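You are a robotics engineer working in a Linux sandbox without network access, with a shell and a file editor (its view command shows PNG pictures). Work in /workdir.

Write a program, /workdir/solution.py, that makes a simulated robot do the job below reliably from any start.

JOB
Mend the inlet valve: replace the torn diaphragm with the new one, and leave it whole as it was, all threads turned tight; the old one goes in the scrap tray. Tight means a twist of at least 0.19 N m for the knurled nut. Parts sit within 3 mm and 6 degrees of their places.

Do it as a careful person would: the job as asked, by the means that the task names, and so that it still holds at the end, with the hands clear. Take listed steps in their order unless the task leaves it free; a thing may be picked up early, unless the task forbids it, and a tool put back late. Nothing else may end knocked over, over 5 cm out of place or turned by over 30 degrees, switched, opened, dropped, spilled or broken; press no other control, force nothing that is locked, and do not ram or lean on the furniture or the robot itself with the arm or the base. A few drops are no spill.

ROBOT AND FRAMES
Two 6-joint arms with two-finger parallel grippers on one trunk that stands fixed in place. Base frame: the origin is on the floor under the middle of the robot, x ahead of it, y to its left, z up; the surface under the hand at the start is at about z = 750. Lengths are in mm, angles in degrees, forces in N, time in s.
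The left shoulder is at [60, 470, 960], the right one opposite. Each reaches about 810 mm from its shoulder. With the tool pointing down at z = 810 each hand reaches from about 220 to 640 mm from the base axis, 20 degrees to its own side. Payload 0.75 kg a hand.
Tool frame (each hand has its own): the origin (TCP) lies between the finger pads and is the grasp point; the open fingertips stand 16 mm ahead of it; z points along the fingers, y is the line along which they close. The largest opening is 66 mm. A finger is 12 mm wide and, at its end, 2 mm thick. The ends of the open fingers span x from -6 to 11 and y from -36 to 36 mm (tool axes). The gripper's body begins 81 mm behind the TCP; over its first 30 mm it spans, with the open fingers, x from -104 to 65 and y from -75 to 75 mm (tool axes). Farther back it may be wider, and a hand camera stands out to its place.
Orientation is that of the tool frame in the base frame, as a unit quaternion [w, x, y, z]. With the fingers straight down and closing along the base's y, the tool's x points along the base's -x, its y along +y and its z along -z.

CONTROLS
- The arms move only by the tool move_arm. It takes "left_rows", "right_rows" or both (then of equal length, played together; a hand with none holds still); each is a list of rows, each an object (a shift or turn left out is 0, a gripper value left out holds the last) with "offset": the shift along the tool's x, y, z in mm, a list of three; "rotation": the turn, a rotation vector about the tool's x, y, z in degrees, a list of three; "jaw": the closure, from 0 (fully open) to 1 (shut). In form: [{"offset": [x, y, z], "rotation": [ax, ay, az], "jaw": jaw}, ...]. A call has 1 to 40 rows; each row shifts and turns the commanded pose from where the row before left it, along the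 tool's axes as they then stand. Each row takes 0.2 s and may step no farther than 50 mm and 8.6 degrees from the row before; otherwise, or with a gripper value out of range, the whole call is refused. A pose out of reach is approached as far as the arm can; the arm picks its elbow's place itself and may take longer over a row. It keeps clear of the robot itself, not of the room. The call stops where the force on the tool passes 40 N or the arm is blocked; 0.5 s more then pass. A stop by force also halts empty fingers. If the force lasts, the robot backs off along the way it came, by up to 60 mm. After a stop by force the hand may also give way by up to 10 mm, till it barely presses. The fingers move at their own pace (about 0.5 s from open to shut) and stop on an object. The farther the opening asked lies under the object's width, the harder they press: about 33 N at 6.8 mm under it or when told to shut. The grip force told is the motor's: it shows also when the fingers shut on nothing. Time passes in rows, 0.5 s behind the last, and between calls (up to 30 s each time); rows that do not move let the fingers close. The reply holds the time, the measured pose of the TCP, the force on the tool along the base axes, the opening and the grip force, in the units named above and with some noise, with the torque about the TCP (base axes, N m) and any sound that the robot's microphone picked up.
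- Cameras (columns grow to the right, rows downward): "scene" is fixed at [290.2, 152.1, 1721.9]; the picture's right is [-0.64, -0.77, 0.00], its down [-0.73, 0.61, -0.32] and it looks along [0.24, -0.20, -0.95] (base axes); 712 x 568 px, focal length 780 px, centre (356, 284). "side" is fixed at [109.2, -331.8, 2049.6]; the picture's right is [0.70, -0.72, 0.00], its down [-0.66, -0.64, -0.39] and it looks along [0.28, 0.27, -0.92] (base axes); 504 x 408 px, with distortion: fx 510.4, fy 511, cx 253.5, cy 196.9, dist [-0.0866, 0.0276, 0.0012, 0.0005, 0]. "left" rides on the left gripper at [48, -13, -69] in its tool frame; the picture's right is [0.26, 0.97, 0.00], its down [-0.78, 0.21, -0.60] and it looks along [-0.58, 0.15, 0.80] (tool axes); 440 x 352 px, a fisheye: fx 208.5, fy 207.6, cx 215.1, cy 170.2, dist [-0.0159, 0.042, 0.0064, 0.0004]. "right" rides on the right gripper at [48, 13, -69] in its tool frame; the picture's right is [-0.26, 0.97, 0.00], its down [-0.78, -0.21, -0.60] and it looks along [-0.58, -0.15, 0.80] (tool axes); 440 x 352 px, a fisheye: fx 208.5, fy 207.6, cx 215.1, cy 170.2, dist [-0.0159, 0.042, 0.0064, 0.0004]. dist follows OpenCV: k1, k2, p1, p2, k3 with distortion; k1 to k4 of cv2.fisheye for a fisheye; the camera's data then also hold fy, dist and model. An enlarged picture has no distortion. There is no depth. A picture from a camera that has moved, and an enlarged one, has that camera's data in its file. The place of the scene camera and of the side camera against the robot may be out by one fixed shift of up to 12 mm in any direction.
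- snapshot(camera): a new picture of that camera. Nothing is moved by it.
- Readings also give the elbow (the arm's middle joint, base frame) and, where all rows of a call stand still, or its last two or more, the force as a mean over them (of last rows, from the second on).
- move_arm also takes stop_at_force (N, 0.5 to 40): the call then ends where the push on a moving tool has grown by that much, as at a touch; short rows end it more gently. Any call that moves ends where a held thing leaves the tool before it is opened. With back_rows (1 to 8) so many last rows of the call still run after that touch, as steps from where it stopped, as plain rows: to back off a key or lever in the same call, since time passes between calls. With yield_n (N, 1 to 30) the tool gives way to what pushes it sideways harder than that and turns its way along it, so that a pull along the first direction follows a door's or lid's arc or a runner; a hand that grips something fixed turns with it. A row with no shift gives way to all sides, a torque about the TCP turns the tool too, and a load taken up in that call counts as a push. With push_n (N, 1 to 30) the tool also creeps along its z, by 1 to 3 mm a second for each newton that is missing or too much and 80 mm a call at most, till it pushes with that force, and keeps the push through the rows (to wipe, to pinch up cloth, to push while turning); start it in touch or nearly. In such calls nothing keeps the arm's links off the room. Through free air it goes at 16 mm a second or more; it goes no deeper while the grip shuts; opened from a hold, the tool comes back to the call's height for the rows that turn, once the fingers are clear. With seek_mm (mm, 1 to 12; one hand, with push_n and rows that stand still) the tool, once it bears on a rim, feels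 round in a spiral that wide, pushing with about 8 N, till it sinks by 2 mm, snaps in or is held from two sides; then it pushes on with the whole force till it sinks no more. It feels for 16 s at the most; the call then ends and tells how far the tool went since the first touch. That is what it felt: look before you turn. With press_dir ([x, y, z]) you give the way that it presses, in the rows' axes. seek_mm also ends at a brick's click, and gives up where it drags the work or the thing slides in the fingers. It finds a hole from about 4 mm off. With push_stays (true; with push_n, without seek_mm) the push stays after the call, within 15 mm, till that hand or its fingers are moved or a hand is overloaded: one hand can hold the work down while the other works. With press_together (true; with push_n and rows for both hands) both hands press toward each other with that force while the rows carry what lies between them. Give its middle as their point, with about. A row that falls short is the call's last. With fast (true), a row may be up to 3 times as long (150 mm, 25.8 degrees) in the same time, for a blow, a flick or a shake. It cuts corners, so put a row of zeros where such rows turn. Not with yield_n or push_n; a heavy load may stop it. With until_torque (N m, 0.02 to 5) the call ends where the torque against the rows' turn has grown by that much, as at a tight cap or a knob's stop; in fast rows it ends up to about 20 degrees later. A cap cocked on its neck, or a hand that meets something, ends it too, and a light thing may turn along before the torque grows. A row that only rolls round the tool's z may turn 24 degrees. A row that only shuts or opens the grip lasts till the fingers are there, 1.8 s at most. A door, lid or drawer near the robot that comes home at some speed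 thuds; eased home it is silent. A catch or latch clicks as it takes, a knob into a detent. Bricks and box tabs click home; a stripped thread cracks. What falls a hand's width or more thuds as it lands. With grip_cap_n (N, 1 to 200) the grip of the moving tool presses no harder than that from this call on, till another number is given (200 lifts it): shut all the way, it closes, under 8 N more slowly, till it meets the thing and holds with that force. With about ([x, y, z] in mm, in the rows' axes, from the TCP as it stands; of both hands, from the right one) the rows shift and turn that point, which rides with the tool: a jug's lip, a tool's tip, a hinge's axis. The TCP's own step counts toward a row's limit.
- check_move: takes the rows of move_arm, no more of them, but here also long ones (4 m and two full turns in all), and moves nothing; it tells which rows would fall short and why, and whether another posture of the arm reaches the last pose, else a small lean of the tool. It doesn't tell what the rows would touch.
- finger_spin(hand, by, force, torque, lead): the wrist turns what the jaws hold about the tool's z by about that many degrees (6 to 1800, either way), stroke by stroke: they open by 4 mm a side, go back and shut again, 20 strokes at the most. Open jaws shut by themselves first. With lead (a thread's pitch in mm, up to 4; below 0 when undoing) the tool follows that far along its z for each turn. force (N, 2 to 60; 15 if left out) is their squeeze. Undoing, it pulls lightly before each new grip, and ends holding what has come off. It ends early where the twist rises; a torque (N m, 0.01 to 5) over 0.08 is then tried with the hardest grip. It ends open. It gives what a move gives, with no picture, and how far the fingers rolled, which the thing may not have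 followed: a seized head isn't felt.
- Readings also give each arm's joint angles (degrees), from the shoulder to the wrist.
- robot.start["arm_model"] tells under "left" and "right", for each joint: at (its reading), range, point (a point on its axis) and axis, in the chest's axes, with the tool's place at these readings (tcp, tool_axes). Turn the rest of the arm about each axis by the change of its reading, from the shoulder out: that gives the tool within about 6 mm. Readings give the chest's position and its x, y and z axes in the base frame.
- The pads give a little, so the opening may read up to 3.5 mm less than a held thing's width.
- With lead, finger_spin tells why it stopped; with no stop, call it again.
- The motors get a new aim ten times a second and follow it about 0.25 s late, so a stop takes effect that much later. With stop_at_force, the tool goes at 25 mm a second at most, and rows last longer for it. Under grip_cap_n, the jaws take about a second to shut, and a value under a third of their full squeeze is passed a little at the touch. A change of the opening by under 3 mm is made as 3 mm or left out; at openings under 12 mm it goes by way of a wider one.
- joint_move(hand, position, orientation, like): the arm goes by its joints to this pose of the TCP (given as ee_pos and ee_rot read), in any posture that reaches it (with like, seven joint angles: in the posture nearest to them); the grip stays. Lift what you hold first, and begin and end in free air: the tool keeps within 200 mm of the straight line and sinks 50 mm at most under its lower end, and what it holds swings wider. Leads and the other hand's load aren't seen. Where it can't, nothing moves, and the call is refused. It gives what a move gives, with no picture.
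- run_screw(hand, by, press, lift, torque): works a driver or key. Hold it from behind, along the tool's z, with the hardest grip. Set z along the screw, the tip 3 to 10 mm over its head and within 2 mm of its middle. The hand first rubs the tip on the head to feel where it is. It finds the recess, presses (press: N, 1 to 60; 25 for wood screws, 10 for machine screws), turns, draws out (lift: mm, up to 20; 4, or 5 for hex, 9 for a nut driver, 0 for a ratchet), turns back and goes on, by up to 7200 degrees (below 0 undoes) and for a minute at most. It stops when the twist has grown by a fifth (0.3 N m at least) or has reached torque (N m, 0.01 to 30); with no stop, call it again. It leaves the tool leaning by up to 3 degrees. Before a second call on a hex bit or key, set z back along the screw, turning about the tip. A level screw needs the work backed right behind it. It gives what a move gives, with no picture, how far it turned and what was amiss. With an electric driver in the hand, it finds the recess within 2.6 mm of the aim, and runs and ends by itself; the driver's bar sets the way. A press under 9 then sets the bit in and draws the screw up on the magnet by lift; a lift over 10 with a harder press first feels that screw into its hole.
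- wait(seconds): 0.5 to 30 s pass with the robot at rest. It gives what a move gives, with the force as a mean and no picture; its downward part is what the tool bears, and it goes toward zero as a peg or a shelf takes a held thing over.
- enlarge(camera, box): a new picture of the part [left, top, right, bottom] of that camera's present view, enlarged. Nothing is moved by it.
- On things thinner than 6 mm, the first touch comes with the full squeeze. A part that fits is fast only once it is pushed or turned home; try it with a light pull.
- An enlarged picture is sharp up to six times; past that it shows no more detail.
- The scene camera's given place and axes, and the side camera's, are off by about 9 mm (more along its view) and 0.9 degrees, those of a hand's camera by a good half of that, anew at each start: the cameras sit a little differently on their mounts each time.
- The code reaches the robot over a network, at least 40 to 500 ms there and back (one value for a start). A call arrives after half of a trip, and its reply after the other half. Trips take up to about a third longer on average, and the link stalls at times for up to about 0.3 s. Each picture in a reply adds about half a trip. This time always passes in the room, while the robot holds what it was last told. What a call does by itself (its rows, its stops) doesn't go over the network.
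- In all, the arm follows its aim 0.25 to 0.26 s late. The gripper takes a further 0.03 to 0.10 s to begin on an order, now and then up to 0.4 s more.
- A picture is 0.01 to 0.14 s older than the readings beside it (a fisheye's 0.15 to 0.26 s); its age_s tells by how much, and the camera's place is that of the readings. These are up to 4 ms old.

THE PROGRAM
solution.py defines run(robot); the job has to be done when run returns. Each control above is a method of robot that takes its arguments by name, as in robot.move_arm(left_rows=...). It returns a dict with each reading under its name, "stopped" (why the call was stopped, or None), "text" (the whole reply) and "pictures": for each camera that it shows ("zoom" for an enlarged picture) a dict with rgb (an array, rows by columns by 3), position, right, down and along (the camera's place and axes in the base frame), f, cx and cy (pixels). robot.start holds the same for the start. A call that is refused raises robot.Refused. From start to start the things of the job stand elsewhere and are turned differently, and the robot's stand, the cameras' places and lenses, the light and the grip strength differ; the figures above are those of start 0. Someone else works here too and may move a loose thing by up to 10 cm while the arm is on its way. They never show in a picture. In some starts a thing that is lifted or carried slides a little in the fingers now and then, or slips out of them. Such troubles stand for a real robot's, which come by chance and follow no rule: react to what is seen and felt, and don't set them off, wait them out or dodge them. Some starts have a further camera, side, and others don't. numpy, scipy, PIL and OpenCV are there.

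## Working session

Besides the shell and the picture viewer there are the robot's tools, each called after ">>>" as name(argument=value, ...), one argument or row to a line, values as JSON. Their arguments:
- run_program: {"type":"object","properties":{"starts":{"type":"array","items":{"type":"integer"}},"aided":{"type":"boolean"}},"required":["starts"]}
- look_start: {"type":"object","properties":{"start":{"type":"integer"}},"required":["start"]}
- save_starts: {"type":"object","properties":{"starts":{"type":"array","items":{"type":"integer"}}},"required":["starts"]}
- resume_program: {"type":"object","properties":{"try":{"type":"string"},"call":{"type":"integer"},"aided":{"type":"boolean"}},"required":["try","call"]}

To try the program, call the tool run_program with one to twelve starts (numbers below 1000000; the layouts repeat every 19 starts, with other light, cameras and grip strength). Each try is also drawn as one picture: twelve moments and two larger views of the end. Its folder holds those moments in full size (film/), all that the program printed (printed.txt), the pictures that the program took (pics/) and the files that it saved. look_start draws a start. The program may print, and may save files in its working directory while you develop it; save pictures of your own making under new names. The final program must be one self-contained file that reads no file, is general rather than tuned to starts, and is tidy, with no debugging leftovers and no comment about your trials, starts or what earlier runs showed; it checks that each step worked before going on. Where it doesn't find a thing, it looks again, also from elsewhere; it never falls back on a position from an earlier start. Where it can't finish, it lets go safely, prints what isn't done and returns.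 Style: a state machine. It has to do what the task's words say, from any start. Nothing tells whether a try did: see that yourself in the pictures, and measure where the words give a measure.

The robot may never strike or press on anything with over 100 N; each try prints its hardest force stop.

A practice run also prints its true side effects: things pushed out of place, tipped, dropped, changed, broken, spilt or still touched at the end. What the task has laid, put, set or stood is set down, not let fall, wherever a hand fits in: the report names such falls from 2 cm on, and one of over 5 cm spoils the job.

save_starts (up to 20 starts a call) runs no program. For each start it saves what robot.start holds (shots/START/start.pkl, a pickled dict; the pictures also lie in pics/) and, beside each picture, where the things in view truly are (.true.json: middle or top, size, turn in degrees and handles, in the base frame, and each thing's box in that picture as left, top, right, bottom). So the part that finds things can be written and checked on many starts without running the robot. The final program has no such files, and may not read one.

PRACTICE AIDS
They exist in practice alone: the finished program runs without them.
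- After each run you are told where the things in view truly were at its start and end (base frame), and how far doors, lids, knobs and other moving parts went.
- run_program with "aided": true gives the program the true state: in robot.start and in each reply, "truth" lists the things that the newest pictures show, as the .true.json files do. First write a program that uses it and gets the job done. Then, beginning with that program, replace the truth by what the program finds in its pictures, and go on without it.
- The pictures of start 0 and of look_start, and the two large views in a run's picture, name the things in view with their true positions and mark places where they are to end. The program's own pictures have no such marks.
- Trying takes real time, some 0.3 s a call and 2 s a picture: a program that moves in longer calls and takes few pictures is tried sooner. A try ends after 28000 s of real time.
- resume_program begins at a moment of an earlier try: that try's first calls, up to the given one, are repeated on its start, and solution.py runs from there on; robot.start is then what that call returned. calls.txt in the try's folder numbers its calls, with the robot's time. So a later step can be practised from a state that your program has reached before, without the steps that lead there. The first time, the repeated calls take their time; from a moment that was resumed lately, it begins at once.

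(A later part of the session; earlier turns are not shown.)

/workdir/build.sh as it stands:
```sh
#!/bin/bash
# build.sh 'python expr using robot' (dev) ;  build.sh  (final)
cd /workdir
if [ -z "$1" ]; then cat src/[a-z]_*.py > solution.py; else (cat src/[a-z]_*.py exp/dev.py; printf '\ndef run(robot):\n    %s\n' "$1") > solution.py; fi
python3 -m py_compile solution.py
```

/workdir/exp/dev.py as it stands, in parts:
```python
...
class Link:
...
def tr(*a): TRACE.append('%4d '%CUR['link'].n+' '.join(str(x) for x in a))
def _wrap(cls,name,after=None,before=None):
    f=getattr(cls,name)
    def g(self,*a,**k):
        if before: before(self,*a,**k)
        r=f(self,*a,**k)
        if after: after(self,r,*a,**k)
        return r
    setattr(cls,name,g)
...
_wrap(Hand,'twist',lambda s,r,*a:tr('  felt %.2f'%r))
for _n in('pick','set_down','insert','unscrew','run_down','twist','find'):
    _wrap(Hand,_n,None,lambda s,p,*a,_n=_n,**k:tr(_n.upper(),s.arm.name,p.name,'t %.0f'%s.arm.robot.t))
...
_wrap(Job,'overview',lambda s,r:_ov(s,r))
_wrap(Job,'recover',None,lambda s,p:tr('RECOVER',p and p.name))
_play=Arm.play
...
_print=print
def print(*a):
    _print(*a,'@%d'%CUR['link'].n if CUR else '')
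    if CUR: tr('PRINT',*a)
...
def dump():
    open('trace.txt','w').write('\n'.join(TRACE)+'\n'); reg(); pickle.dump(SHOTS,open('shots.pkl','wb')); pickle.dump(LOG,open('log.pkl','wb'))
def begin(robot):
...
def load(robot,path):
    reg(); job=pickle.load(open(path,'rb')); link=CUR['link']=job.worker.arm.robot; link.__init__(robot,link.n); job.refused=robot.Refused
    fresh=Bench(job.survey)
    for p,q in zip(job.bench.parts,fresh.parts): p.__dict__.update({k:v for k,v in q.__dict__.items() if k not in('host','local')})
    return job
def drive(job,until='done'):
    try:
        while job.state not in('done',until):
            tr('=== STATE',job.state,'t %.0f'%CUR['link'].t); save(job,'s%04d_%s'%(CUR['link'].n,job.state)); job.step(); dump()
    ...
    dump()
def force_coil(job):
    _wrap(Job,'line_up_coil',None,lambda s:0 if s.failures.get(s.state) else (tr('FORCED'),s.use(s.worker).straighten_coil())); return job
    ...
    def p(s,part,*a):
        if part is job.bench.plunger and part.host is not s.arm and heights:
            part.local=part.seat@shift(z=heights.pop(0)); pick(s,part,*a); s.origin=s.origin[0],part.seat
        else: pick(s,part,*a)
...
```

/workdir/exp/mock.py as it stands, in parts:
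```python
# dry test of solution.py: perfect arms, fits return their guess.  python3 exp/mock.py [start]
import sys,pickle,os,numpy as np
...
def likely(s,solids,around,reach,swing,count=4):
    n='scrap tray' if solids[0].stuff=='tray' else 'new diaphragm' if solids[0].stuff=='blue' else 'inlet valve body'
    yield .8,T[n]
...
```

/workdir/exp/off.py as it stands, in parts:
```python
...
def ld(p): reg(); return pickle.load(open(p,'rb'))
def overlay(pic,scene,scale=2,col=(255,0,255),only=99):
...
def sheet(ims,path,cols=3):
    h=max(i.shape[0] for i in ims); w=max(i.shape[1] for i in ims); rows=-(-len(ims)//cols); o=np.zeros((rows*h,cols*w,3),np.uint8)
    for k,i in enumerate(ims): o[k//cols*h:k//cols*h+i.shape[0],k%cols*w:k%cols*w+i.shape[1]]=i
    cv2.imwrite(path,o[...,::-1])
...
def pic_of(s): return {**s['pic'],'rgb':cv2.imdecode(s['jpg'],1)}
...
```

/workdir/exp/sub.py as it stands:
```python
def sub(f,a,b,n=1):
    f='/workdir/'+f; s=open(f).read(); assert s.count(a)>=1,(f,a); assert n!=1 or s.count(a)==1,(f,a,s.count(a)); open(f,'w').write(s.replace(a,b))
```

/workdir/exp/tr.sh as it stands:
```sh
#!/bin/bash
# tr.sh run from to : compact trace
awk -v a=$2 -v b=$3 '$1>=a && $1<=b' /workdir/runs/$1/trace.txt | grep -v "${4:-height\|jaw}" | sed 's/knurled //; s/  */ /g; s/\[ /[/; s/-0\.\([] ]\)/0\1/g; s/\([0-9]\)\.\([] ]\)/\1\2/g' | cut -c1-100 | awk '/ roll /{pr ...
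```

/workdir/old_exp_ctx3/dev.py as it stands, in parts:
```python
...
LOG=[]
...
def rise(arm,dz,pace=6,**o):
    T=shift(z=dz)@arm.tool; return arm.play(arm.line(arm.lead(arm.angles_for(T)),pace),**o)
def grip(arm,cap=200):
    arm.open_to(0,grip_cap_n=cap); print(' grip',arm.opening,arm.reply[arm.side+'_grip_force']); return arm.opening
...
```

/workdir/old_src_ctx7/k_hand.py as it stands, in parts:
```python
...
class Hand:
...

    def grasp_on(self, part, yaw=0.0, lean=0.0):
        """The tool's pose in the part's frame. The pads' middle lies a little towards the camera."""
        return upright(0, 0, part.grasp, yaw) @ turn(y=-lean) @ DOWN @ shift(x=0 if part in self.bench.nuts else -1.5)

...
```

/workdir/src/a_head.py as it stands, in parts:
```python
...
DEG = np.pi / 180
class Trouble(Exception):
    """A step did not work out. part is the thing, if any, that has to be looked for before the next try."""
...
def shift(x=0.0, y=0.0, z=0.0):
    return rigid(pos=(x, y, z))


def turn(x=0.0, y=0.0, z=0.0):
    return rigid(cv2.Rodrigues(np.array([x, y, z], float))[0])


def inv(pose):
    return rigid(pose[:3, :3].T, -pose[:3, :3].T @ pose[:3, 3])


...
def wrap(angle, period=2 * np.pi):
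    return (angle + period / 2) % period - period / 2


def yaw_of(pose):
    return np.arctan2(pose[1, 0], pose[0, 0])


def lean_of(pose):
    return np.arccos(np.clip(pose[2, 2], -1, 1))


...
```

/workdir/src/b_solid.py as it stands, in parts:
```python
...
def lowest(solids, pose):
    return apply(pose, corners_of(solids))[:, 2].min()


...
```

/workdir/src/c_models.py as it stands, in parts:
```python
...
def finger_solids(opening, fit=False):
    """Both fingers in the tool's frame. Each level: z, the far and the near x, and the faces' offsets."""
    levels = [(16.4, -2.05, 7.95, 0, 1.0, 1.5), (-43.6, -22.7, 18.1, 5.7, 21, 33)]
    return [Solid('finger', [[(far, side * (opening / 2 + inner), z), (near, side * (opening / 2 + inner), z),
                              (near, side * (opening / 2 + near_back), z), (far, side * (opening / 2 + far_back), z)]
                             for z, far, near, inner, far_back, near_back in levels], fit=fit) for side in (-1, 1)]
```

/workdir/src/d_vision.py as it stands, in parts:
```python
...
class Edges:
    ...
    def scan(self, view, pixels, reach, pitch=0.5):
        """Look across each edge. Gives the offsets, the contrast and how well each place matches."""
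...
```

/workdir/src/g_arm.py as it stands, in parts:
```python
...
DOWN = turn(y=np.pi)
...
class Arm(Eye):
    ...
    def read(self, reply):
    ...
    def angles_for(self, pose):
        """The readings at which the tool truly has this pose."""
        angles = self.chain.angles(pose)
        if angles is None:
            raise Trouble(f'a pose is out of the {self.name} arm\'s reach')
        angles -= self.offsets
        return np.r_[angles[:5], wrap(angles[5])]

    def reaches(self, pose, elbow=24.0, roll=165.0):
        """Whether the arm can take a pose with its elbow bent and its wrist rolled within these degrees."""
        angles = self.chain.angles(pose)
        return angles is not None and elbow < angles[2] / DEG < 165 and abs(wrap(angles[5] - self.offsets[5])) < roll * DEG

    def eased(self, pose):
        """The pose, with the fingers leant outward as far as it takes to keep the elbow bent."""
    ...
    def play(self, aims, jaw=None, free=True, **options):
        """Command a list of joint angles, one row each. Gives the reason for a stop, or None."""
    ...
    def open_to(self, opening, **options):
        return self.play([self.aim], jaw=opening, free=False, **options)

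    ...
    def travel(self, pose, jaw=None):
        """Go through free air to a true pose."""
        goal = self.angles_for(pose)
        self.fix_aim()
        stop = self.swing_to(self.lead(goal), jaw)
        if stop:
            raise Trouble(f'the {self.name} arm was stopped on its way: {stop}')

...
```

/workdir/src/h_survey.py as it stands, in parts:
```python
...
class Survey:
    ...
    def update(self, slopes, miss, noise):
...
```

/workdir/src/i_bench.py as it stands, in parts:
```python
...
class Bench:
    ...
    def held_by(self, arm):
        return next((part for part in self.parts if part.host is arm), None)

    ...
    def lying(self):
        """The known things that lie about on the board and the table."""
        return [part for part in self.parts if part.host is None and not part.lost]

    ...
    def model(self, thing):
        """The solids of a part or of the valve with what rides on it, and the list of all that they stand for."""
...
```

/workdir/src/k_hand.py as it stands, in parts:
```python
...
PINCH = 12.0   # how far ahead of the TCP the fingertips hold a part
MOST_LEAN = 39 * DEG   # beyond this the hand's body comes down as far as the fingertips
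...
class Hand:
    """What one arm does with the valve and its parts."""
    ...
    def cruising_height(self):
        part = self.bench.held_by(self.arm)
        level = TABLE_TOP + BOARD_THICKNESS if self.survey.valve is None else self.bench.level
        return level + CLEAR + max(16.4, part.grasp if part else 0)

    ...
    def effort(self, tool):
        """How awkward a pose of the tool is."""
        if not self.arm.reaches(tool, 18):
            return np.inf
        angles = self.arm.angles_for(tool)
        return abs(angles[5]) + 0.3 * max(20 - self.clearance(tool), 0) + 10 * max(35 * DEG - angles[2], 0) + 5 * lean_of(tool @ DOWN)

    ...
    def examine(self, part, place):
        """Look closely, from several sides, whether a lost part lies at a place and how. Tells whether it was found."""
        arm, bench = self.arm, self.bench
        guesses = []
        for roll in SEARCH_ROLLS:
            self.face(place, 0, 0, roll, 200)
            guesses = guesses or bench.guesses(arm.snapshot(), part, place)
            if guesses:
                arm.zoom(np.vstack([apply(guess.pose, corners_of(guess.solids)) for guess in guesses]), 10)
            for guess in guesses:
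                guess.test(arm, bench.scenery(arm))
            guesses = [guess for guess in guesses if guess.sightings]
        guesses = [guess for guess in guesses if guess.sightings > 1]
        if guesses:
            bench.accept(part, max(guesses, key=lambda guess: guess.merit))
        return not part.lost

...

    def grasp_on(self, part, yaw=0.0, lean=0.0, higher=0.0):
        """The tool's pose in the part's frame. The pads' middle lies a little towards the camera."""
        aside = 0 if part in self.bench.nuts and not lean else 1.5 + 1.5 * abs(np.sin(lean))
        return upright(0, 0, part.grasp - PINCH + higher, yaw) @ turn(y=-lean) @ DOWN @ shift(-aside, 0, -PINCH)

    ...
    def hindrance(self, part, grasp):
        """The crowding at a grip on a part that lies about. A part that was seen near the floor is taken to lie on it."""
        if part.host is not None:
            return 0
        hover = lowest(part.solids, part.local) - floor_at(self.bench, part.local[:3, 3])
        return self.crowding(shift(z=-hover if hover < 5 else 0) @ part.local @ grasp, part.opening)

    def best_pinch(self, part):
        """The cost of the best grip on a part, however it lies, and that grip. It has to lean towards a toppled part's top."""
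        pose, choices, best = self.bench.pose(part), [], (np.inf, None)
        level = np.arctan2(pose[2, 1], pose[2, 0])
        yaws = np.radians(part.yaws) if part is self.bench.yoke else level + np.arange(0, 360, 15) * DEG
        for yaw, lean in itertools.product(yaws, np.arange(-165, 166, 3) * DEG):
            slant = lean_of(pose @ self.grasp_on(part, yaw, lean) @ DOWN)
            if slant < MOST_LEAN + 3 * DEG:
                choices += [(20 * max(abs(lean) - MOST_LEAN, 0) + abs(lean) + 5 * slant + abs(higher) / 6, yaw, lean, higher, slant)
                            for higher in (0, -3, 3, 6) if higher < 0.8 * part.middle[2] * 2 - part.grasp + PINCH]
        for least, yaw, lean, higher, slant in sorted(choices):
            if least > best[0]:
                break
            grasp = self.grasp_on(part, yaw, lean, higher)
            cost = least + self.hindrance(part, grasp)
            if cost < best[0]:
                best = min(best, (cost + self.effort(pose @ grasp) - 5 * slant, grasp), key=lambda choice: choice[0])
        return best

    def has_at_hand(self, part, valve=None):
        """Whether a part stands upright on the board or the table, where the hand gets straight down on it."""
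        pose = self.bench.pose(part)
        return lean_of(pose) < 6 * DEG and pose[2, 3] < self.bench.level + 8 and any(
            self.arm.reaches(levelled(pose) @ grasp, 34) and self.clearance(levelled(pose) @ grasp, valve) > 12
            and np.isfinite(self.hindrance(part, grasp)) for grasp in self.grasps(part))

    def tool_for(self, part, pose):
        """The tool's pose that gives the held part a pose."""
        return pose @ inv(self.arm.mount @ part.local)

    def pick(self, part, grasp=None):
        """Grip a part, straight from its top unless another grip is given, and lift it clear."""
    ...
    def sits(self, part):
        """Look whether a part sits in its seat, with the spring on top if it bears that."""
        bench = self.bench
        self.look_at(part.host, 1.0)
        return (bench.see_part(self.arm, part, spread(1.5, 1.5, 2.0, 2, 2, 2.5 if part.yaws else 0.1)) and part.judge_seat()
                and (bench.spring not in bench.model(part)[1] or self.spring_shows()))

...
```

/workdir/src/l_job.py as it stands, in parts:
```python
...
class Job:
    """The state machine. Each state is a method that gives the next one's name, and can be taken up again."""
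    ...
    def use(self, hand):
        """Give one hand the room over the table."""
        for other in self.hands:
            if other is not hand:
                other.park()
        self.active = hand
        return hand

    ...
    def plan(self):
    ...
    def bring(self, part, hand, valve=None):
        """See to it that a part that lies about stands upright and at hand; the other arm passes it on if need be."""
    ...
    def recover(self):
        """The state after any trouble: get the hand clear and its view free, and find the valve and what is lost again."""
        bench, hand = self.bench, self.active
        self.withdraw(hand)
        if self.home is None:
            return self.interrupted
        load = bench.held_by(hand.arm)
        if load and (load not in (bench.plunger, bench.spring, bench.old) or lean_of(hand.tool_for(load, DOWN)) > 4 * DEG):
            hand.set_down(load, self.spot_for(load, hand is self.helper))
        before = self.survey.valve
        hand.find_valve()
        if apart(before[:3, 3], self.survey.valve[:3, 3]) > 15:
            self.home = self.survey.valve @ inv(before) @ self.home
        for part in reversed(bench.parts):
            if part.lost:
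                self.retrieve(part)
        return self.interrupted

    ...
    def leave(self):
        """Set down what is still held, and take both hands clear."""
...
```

```bash
cd /workdir && cat > /tmp/e.py <<'E'
exec(open('/workdir/exp/sub.py').read())
f='src/k_hand.py'
s=open(f).read()
a=s.index('    def best_pinch'); b=s.index('    def has_at_hand')
s=s[:a]+'''    def best_pinch(self, part):
        """The cost of the best grip on a part, however it lies, and that grip. It has to lean towards a toppled part's top."""
        pose, choices, best = self.bench.pose(part), [], (np.inf, None)
        floor, level = lowest(part.solids, pose), np.arctan2(pose[2, 1], pose[2, 0])
        yaws = np.radians(part.yaws) if part is self.bench.yoke else level + np.arange(0, 360, 15) * DEG
        fingers = finger_solids(part.width)
        for yaw, lean in itertools.product(yaws, np.arange(-165, 166, 3) * DEG):
            tool = pose @ self.grasp_on(part, yaw, lean)
            if lean_of(tool @ DOWN) < MOST_LEAN + 2 * DEG:
                tool = shift(z=max(floor + 1.8 - lowest(fingers, tool), 0)) @ tool
                choices.append((abs(lean) + 20 * max(abs(lean) - MOST_LEAN, 0), tool))
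        for cost, tool in sorted(choices, key=lambda choice: choice[0]):
            if cost < best[0]:
                cost += self.effort(tool)
            if cost < best[0]:
                best = min(best, (cost + self.hindrance(part, inv(pose) @ tool), inv(pose) @ tool), key=lambda choice: choice[0])
        return best

'''+s[b:]
open(f,'w').write(s)
sub(f,"lean=0.0, higher=0.0):","lean=0.0):")
sub(f,"part.grasp - PINCH + higher, yaw","part.grasp - PINCH, yaw")
sub(f,"bench.spring not in bench.model(part)[1] or","bench.spring not in bench.model(part)[1][1:] or")
sub(f,"            guesses = [guess for guess in guesses if guess.sightings]\n","            guesses = guesses if any(guess.sightings for guess in guesses) else []\n")
f='src/l_job.py'
sub(f,"if load and (load not in (bench.plunger, bench.spring, bench.old) or lean_of(hand.tool_for(load, DOWN)) > 4 * DEG):",
 "if load and not (load in (bench.plunger, bench.spring) and hand is self.worker and lean_of(hand.tool_for(load, DOWN)) < 6 * DEG):")
f='exp/dev.py'
sub(f,"'twist','find')","'twist','examine')")
sub(f,"_wrap(Job,'recover',None,lambda s,p:tr('RECOVER',p and p.name))","""def _pose(p): return '%s lean %.0f yaw %.0f'%(p[:3,3].round(),lean_of(p)/DEG,yaw_of(p)/DEG)
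EXAMS=[]
def _gs(s,r,snap,part,place): EXAMS.append(dict(part=part.name,place=place,guesses=r,first=[g.pose for g in r],views=[],call=CUR['link'].n,snap=snap,truth=CUR['link'].last.get('truth')))
_wrap(Bench,'guesses',_gs)
def _gt(g,r,eye,scenery):
    e=EXAMS[-1]; g.fits=getattr(g,'fits',[])+[LAST['fit']]
    if g is e['guesses'][-1]:
        e['views'].append(dict(pic=eye.view.pic,jpg=eye.view.jpg,cam=eye.camera,others=scenery))
        tr('  exam#%d'%(len(EXAMS)-1),'; '.join('%d/%.2f/L%.0f%s'%(g.merit,g.fits[-1].share,lean_of(g.pose)/DEG,'-'+g.gone.name[:2] if g.gone else '') for g in sorted(e['guesses'],key=lambda g:-g.merit)[:4]))
_wrap(Guess,'test',_gt)
_wrap(Bench,'accept',lambda s,r,p,g:tr('FOUND',p.name,_pose(s.pose(p)),'on',getattr(p.host,'name',p.host and 'valve')))
_wrap(Hand,'best_pinch',lambda s,r,p:tr('  pinch',s.arm.name,'%.1f'%r[0],r[1] is not None and 'lean %.0f slant %.0f'%(lean_of(r[1]@DOWN)/DEG,lean_of(p.local@r[1]@DOWN)/DEG)))""")
sub(f,"pickle.dump(LOG,open('log.pkl','wb'))","pickle.dump(LOG,open('log.pkl','wb')); pickle.dump([{**e,'guesses':[{**g.__dict__,'gone':g.gone and g.gone.name} for g in e['guesses']]} for e in EXAMS],open('exams.pkl','wb'))")
sub(f,"""    for p,q in zip(job.bench.parts,fresh.parts): p.__dict__.update({k:v for k,v in q.__dict__.items() if k not in('host','local')})
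""","""    for p,q in zip(job.bench.parts,fresh.parts):
        p.__dict__.setdefault('lost',False); p.__dict__.setdefault('origin',None)
        p.__dict__.update({k:v for k,v in q.__dict__.items() if k not in('host','local','lost','origin','seated')})
        p.holders=[job.bench.parts[fresh.parts.index(h)] if h in fresh.parts else h for h in q.holders]
""")
s=open(f).read(); s=s[:s.index('def force_coil')]+'''def spill(job,plan):
    """plan: list of (name, tilt deg about tool y, (dx,dy,dz)); lets the part fall on its first carry"""
    go=Hand.go
    def g(s,pose,jaw=None):
        part=s.bench.held_by(s.arm); arm=s.arm
        if part and plan and plan[0][0] in part.name and job.state!='recover' and lean_of(s.tool_for(part,DOWN))<10*DEG and not CUR.get('bringing'):
            _,tilt,d=plan.pop(0); arm.rise(s.cruising_height(),20.0)
            goal=shift(*d)@arm.tool
            ok=[goal@turn(z=z*DEG)@turn(y=tilt*DEG) for z in(0,30,-30,60,-60,90,-90,130,-130,180)]
            ok=[t for t in ok if arm.reaches(t,25) and np.all(np.abs(arm.angles_for(t)[3:5])<np.radians([120,115]))]
            arm.travel(ok[0] if ok else arm.eased(goal)); tr('SPILL',part.name,tilt,d,_pose(s.bench.pose(part)))
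            arm.open_to(min(arm.opening+14,66)); arm.play([arm.aim]*3); arm.travel(arm.eased(goal)); arm.open_to(0); raise Trouble('spilt '+part.name)
        go(s,pose,jaw)
    Hand.go=g
    br=Job.bring
    def b(*a):
        CUR['bringing']=1
        try: br(*a)
        finally: CUR['bringing']=0
    Job.bring=b; globals()['TRIES']=14
    return job
'''
open(f,'w').write(s)
f='exp/mock.py'
sub(f,".9,200)","200,20)")
sub(f,"    n='scrap tray' if","    if solids[0].stuff not in('tray','blue','green'):\n        yield .8+.01*np.random.rand(),around; return\n    n='scrap tray' if")
E
python3 /tmp/e.py && ./build.sh "drive(begin(robot))" && time python3 -W ignore exp/mock.py 4 7 16 && grep "pinch\|FOUND\|SET_D\|PICK" /tmp/mock/trace.txt | head -40
```

```text
The valve is mended, and the torn diaphragm lies in the scrap tray. @754
twists [0.35, 0.35]
mock 4 t 1120 calls 754
The valve is mended, and the torn diaphragm lies in the scrap tray. @793
twists [0.35, 0.35]
mock 7 t 1161 calls 793
The valve is mended, and the torn diaphragm lies in the scrap tray. @824
twists [0.35, 0.35]
mock 16 t 1207 calls 824
  98 FOUND scrap tray [408. 238. 759.] lean 0 yaw -89 on None
 108 FOUND new diaphragm [411. 134. 758.] lean 0 yaw 66 on None
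 108   pinch right 3.9 lean 33 slant 33
 108   pinch left 0.5 lean 0 slant 0
 108 PICK left new diaphragm t 184
 119 SET_DOWN left new diaphragm t 200
 226 PICK right knurled nut t 362
 226 SET_DOWN right knurled nut t 362
 307 PICK right knurled nut t 491
 307 SET_DOWN right knurled nut t 491
 321 PICK right yoke t 511
 333 SET_DOWN right yoke t 528
 347 PICK right coil t 545
 359 SET_DOWN right coil t 562
 373 PICK right bonnet t 580
 385 SET_DOWN right bonnet t 599
 403 PICK right plunger t 620
 414 PICK right plunger t 635
 428 PICK right torn diaphragm t 653
 440 SET_DOWN right torn diaphragm t 669
 454 PICK right new diaphragm t 687
 481 PICK right bonnet t 722
 515 PICK right coil t 767
 546 PICK right yoke t 807
 575 PICK right knurled nut t 843
 651 PICK right knurled nut t 962
 770 PICK left torn diaphragm t 1134
 781 SET_DOWN left torn diaphragm t 1149
real	1m35.785s
user	1m19.546s
sys	0m2.572s
```

```bash
cd /workdir && cat >> exp/dev.py <<'E'
def drill(job,plan):
    """spill each part from the ground, find it and stand it up"""
    todo=[]; spill(job,todo)
    for item in plan:
        part=[p for p in job.bench.parts if item[0] in p.name][0]; todo[:]=[item]; job.state=job.interrupted='build_up'; t0=CUR['link'].n
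        if part in job.bench.nuts: job.bench.parts[:2]=job.bench.parts[1::-1]
        try:
            try: job.use(job.worker).pick(part); job.worker.go(job.worker.arm.tool)
            except Trouble as t: tr('TROUBLE',t); job.state='recover'
            job.recover()
            for p in job.bench.lying():
                if p in(part,job.bench.plunger,job.bench.spring): job.bring(p,job.worker)
            print(item,'ok',_pose(part.local),'from',t0)
        except (Trouble,job.refused) as t:
            print(item,'FAILED',t,'from',t0); job.leave()
        except Exception as e:
            tb=traceback.extract_tb(e.__traceback__); print('CRASH',repr(e)[:200],' < '.join('%s:%d'%(f.name,f.lineno) for f in tb[::-1])); break
        dump()
    job.leave(); job.worker.scan(job.survey.valve[:3,3]+[-60,-80,0]); dump()
E
ls runs/043_start101/*.pkl | xargs -n1 basename | tr '\n' ' '
```

```text
log.pkl overview90.pkl s0000_find_valve.pkl s0007_look_round.pkl s0070_plan.pkl s0102_bring_near.pkl s0102_take_off_nuts.pkl s0284_strip.pkl s0355_move_plunger.pkl s0386_take_out_old.pkl s0410_build_up.pkl s0605_run_nuts_down.pkl s0774_line_up_coil.pkl s0779_tighten.pkl s0849_scrap_old.pkl s0876_inspect.pkl s0876_put_back.pkl s0882_done.pkl shots.pkl 
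```

```bash
cd /workdir && ./build.sh "drill(load(robot,'/workdir/runs/043_start101/s0410_build_up.pkl'),[('nut',70,(0,0,0)),('coil',70,(0,0,0)),('bonnet',70,(0,0,0)),('yoke',30,(0,0,0)),('torn',70,(0,0,0)),('new',60,(0,0,0))])"
```

```text
(no output)
```

>>> resume_program(
  try="043_start101",
  call=410,
  aided=true,
)

```text
start 101: the program crashed; ended at 849 s after 184 calls; force stops 0; side effects: none; picture: runs/044_start101/film.png
truly, at the start (base frame, mm): inlet valve body middle [491.0, -140.0, 816.0], turned -83.0 degrees; new diaphragm middle [421.0, -267.0, 770.0], turned -145.0 degrees; valve bonnet middle [491.0, -140.0, 832.0], turned -83.0 degrees; solenoid coil middle [480.0, -141.0, 839.0], turned -83.0 degrees; yoke plate middle [491.0, -140.0, 857.0], turned -83.0 degrees; coil plug middle [456.0, -144.0, 842.0], turned -83.0 degrees; knurled nut middle [486.0, -102.0, 869.0], turned -83.0 degrees; knurled nut middle [496.0, -178.0, 869.0], turned -83.0 degrees; inlet scrap top [463.0, 113.0, 763.0], turned -96.0 degrees; scrap tray middle [463.0, 113.0, 770.0], turned -96.0 degrees; inlet valve parts board middle [498.0, -108.0, 754.0], turned -96.0 degrees; teal napkin middle [619.0, -556.0, 769.0], its own corners [[691.0, -564.0, 752.0], [665.0, -637.0, 751.0], [624.0, -586.0, 799.0], [642.0, -472.0, 751.0]], 26% lying open
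truly, at the end (base frame, mm): inlet valve body middle [488.0, -139.0, 816.0], turned -80.0 degrees; new diaphragm middle [421.0, -267.0, 770.0], turned -145.0 degrees; plunger middle [421.0, -267.0, 789.0], turned 144.0 degrees; return spring middle [421.0, -267.0, 805.0], turned 144.0 degrees; valve bonnet middle [296.0, -142.0, 781.0], turned -124.0 degrees; spacer ring middle [296.0, -142.0, 768.0], turned -123.0 degrees; solenoid coil middle [274.0, -231.0, 766.0], turned 166.0 degrees; yoke plate middle [502.0, -334.0, 763.0], turned -150.0 degrees; coil plug middle [269.0, -254.0, 763.0], turned 166.0 degrees; knurled nut middle [410.0, -348.0, 766.0], turned 145.0 degrees; knurled nut middle [456.0, -466.0, 757.0], turned -24.0 degrees; torn diaphragm middle [284.0, -38.0, 761.0], turned -119.0 degrees; inlet scrap top [463.0, 113.0, 763.0], turned -96.0 degrees; inlet valve parts board middle [498.0, -108.0, 754.0], turned -96.0 degrees; scrap tray middle [463.0, 113.0, 770.0], turned -96.0 degrees; green shorts middle [702.0, 428.0, 781.0], its own corners (two of the hem, then the upper outer ends) [[743.0, 475.0, 751.0], [636.0, 455.0, 751.0], [624.0, 444.0, 784.0], [699.0, 534.0, 752.0]], the middle of its top edge [622.0, 394.0, 807.0], 22% lying open
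 joints from 590 @591
Not done: the right hand is not clear: a pose is beyond the right arm's joints @592
Not done: the right hand is not clear: a pose is beyond the right arm's joints @593
Traceback (most recent call last):
  File "solution.py", line 2483, in run
    drill(load(robot,'/workdir/runs/043_start101/s0410_build_up.pkl'),[('nut',70,(0,0,0)),('coil',70,(0,0,0)),('bonnet',70,(0,0,0)),('yoke',30,(0,0,0)),('torn',70,(0,0,0)),('new',60,(0,0,0))])
    ~~~~~^^^^^^^^^^^^^^^^^^^^^^^^^^^^^^^^^^^^^^^^^^^^^^^^^^^^^^^^^^^^^^^^^^^^^^^^^^^^^^^^^^^^^^^^^^^^^^^^^^^^^^^^^^^^^^^^^^^^^^^^^^^^^^^^^^^^^^^^^^^^^^^^^^^^^^^^^^^^^^^^^^^^^^^^^^^^^^^^^^^^^^^
  File "solution.py", line 2480, in drill
    job.leave(); job.worker.scan(job.survey.valve[:3,3]+[-60,-80,0]); dump()
                 ~~~~~~~~~~~~~~~^^^^^^^^^^^^^^^^^^^^^^^^^^^^^^^^^^^^
  File "solution.py", line 1541, in scan
    self.face(np.r_[place[:2], self.bench.level], 0, 0, roll, 320)
    ~~~~~~~~~^^^^^^^^^^^^^^^^^^^^^^^^^^^^^^^^^^^^^^^^^^^^^^^^^^^^^
  File "solution.py", line 1478, in face
    return self.go_over(pose, None if self.bench.held_by(arm) else FULL_OPENING)
           ~~~~~~~~~~~~^^^^^^^^^^^^^^^^^^^^^^^^^^^^^^^^^^^^^^^^^^^^^^^^^^^^^^^^^
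  File "solution.py", line 1460, in go_over
    self.go(shift(z=max(self.cruising_height() - pose[2, 3], 0)) @ pose, jaw)
    ~~~~~~~^^^^^^^^^^^^^^^^^^^^^^^^^^^^^^^^^^^^^^^^^^^^^^^^^^^^^^^^^^^^^^^^^^
  File "solution.py", line 2453, in g
    go(s,pose,jaw)
    ~~^^^^^^^^^^^^
  File "solution.py", line 1457, in go
    self.arm.travel(self.arm.eased(pose), jaw)
    ~~~~~~~~~~~~~~~^^^^^^^^^^^^^^^^^^^^^^^^^^^
  File "solution.py", line 833, in travel
    stop = self.swing_to(self.lead(goal), jaw)
  File "solution.py", line 817, in swing_to
    return self.play(aims, jaw)
           ~~~~~~~~~^^^^^^^^^^^
  File "solution.py", line 2409, in _logged
    q0,a0=self.angles,self.aim; r=_play(self,aims,jaw,*a,**o); LOG.append((self.name,q0,a0,self.angles,self.aim,self.force,self.moment,len(aims),self.aim_known,self.robot.n)); return r
                                  ~~~~~^^^^^^^^^^^^^^^^^^^^^^
  File "solution.py", line 736, in play
    raise Trouble(f'a pose is beyond the {self.name} arm\'s joints')
<run_path>.Trouble: a pose is beyond the right arm's joints
```

```bash
cd /workdir && exp/tr.sh 044_start101 410 600 "jaw\|settle\|sink" | head -70; python3 -W ignore - <<'E'
exec(open('/workdir/exp/off.py').read())
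s=pickle.load(open('/workdir/shots/0/start.pkl','rb')); _print(s['arm_model']['right']['range'],s['arm_model']['left']['range'])
L=ld('/workdir/runs/044_start101/log.pkl')
for l in L[-14:]: _print(l[-1],(l[3]/DEG).round(),(l[4]/DEG).round())
E
```

```text
 410 PICK right nut t 575
 415 see#0 r nut 0.80 n118 [-0.3 -0.4 -0.7 -0.3 -0.1 0 ]
 417 see#1 r nut 0.82 n158 [-0.2 0.2 0.1 0 -0.1 0 ]
 422 see#2 r nut@hand 0.68 n154 [0 -0.7 0.3 -0.4 0.1 0 ]
 425 SPILL nut 70 (0, 0, 0) [399 -370 916] lean 69 yaw 180
 426 SOUND heard: thud
 430 TROUBLE spilt nut
 437 see#3 r valve 0.96 n242 [0.5 1 1.5 -0.2 -0.1 -0.1]
 446 EXAMINE right nut t 626
 450 exam#0 66/0.69/L178; 0/0.00/L0; -30/0.41/L90; -34/0.50/L90
 453 exam#0 9/0.34/L178; 0/0.00/L0; -52/0.31/L90; -89/0.22/L90
 456 exam#0 110/0.78/L179; 106/0.88/L3; -56/0.62/L61; -86/0.51/L118
 456 FOUND nut [399 -334 776] lean 179 yaw 179 on None
 456 pinch right 42.6 lean 138 slant 41
 456 pinch left inf False
 456 spot nut [400 -352 758]
 456 PICK right nut t 644
 460 see#4 r nut 0.57 n101 [-0.8 -1.6 2.6 -0.3 0.4 0 ]
 461 see#5 r nut 0.62 n75 [-0.7 -1.6 1.3 -0.7 0.3 0 ]
 463 see#6 r nut 0.60 n133 [1.4 0.9 1.1 -0.1 0.2 0 ]
 464 see#7 r nut 0.68 n95 [0.5 0.2 0.4 -0.6 -0.1 0 ]
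 470 see#8 r nut@hand 0.67 n176 [-0.1 0.2 0.1 -0.2 0.5 -0.1]
 470 SET_DOWN right nut t 665
 475 see#9 r nut@hand 0.74 n193 [0 0.3 0.2 -0.4 0.6 -0.1]
 481 EXAMINE right nut t 681
 486 exam#1 143/0.96/L93; 134/0.93/L87; -13/0.23/L0; -19/0.43/L180
 489 exam#1 220/0.73/L91; 179/0.66/L90; -47/0.27/L0; -73/0.31/L180
 492 exam#1 317/0.88/L92; 313/0.92/L88; -83/0.37/L0; -97/0.35/L180
 492 FOUND nut [402 -350 775] lean 92 yaw -162 on None
 492 pinch right 9.2 lean 51 slant 41
 492 pinch left inf False
 492 spot nut [400 -352 758]
 492 PICK right nut t 700
 496 see#10 r nut 0.79 n90 [1 -0.3 3 0.5 -2.5 0 ]
 498 see#11 r nut 0.83 n135 [-0.1 -0.2 -0.8 -0.1 -0.4 0 ]
 503 see#12 r nut@hand 0.74 n143 [0.3 0.5 -0.3 0.1 -1.4 -0.1]
 503 SET_DOWN right nut t 716
 508 see#13 r nut@hand 0.62 n103 [0 0.3 -0.6 0.1 -1.3 0 ]
 514 EXAMINE right nut t 732
 519 exam#2 95/0.82/L2; 67/0.69/L177; 12/0.55/L74; -15/0.45/L71
 522 exam#2 177/0.79/L1; 99/0.59/L179; -8/0.37/L74; -54/0.38/L71
 525 exam#2 262/0.81/L0; 162/0.67/L179; -13/0.48/L70; -56/0.56/L60
 525 FOUND nut [403 -353 760] lean 0 yaw 4 on None
 525 PRINT ('nut', 70, (0, 0, 0)) ok [403 -353 760] lean 0 yaw 4 from 410
 525 PICK right coil t 751
 529 see#14 r coil 0.78 n180 [0.4 0 -1.2 0.1 0 0.2]
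 531 see#15 r coil 0.78 n224 [0.3 -0.2 -0.8 0 0 -0.1]
 536 see#16 r coil@hand 0.76 n243 [0.2 0 1.8 0 -0.3 -0.1]
 536 see#17 r coil@hand 0.77 n245 [0.2 0 2 0 -0.3 -0.2]
 539 SPILL coil 70 (0, 0, 0) [255 -246 923] lean 69 yaw -124
 540 SOUND heard: thud
 544 TROUBLE spilt coil
 551 see#18 r valve 0.96 n245 [0.3 -0.2 0.9 -0.2 -0.1 0 ]
 560 EXAMINE right coil t 802
 564 exam#3 53/0.69/L178; -7/0.48/L1; -32/0.40/L0; -87/0.28/L0
 567 exam#3 78/0.57/L179; -177/0.10/L0; -200/0.12/L1; -218/0.03/L0
 570 exam#3 214/0.92/L179; -212/0.47/L2; -229/0.37/L0; -263/0.39/L0
 570 FOUND coil [272 -223 781] lean 179 yaw 165 on None
 570 pinch right 41.5 lean 141 slant 39
 570 pinch left 48.1 lean 141 slant 40
 570 spot coil [280 -252 749]
 570 PICK right coil t 824
 574 see#19 r coil 0.83 n181 [4.7 1.5 2.8 1.2 0.9 -0.9]
 576 see#20 r coil 0.82 n230 [-3.9 -1.1 -2 0 -0.9 0.2]
 579 PRINT ('coil', 70, (0, 0, 0)) FAILED a pose is beyond the right arm's joints from 525
 584 PRINT Not done: the right hand is not clear: a pose is beyond the right arm's joints
 584 PICK right bonnet t 847
 585 TROUBLE a pose is beyond the right arm's joints
 585 PRINT ('bonnet', 70, (0, 0, 0)) FAILED a pose is beyond the right arm's joints from 584
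 586 PRINT Not done: the right hand is not clear: a pose is beyond the right arm's joints
[[-175.0, 175.0], [-104.0, 70.0], [0.0, 0.0], [2.0, 178.0], [-175.0, 175.0], [-105.0, 126.0], [-175.0, 175.0]] [[-175.0, 175.0], [-104.0, 70.0], [0.0, 0.0], [2.0, 178.0], [-175.0, 175.0], [-105.0, 126.0], [-175.0, 175.0]]
559 [ 57.  -7. 111.  -0.  73. 110.] [ 57.  -8. 111.  -0.  74. 110.]
562 [ 47.  -4. 122.  -1.  60.  -4.] [ 47.  -4. 122.  -1.  60.  -4.]
566 [  45.    5.  110.   -1.   62. -106.] [  45.    5.  109.   -0.   62. -106.]
569 [ 56.   1. 116.  -0.  60. 105.] [ 56.  -0. 116.  -0.  60. 105.]
572 [ 45. -26. 152.  24.  14. -35.] [ 45. -27. 152.  25.  14. -36.]
573 [  45.    3.  160.  162.   24. -175.] [ 45.   4. 160. -19. -25.   6.]
575 [  45.    3.  160.  162.   24. -175.] [ 47.  13. 155. -52. -38.  22.]
577 [  45.    3.  160.  162.   24. -175.] [ 47.  27. 149. -84. -52.  36.]
578 [  45.    3.  160.  162.   24. -175.] [  48.   38.  145. -119.  -63.   53.]
579 [  45.    3.  160.  162.   24. -175.] [  48.   48.  140. -154.  -75.   71.]
580 [  45.    1.  160.  163.   22. -176.] [ 46.  42. 144. -14. -30. -86.]
581 [  45.    1.  160.  163.   22. -175.] [ 46.  42. 144. -14. -30. -86.]
582 [  42.   -1.  160.  159.   20. -174.] [ 46.  31. 143. -23. -41. -77.]
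583 [   6.  -11.  155.   79.   74. -117.] [  43.    9.  137. -137.  -47.   36.]
```

```bash
cd /workdir && cat >> exp/off.py <<'E'
def showx(run,ids,scale=.7,top=2):
    X=ld(f'/workdir/runs/{run}/exams.pkl'); ims=[]
    for i in ids:
        e=X[i]; gs=sorted(e['guesses'],key=lambda g:-g['merit'])
        for k,v in enumerate(e['views']):
            pic=pic_of(v)
            for g,c in list(zip(gs,[(255,0,255),(0,255,255),(255,255,0)]))[:top][::-1]: pic={**pic,'rgb':overlay(pic,[(g['solids'],g['fits'][k].pose)]+v['others'],1,c,1)}
            im=cv2.resize(pic['rgb'],None,fx=scale,fy=scale,interpolation=cv2.INTER_AREA); cv2.putText(im,str(i),(3,14),0,.5,(0,255,0),1); ims.append(im)
    sheet(ims,'/tmp/o.png',min(len(ims),3 if scale>.55 else 6)); return X
E
cat > /tmp/e.py <<'E'
exec(open('/workdir/exp/sub.py').read())
sub('src/g_arm.py','''        """Whether the arm can take a pose with its elbow bent and its wrist rolled within these degrees."""
        angles = self.chain.angles(pose)
        return angles is not None and elbow < angles[2] / DEG < 165 and abs(wrap(angles[5] - self.offsets[5])) < roll * DEG
''','''        """Whether the arm can take a pose in its usual posture, with its elbow bent and its wrist rolled within these degrees."""
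        angles = self.chain.angles(pose)
        if angles is None:
            return False
        angles = wrap(angles - self.offsets) / DEG
        return np.all(angles > [-165, -98, elbow, -100, 20, -roll]) and np.all(angles < [165, 66, 165, 100, 121, roll])
''')
E
python3 /tmp/e.py; python3 -W ignore - <<'E'
exec(open('/workdir/exp/off.py').read())
X=showx('044_start101',[0,1,2,3],.5)
for g,p in zip(X[0]['guesses'],X[0]['first']): _print(_pose(p),[(f.count,f.missed) for f in g['fits']])
import glob
A=np.array([l[3] for r in glob.glob('/workdir/runs/04[013]*/log.pkl') for l in ld(r)])/DEG; _print(A.min(0),A.max(0))
E
```

```text
[ 402. -337.  768.] lean 90 yaw 165 [(60, 60), (31, 87), (88, 54)]
[ 400. -335.  755.] lean 0 yaw 0 [(0, 0), (0, 0), (122, 16)]
[ 390. -332.  768.] lean 90 yaw -30 [(35, 89), (14, 49), (80, 77)]
[ 400. -333.  768.] lean 90 yaw -135 [(65, 95), (22, 50), (52, 96)]
[ 400. -335.  769.] lean 180 yaw 180 [(122, 56), (59, 116), (140, 39)]
[  -2.93  -17.07   29.71  -32.44   12.22 -161.81] [ 68.89  63.48 142.41  32.33 106.39 160.51]
```

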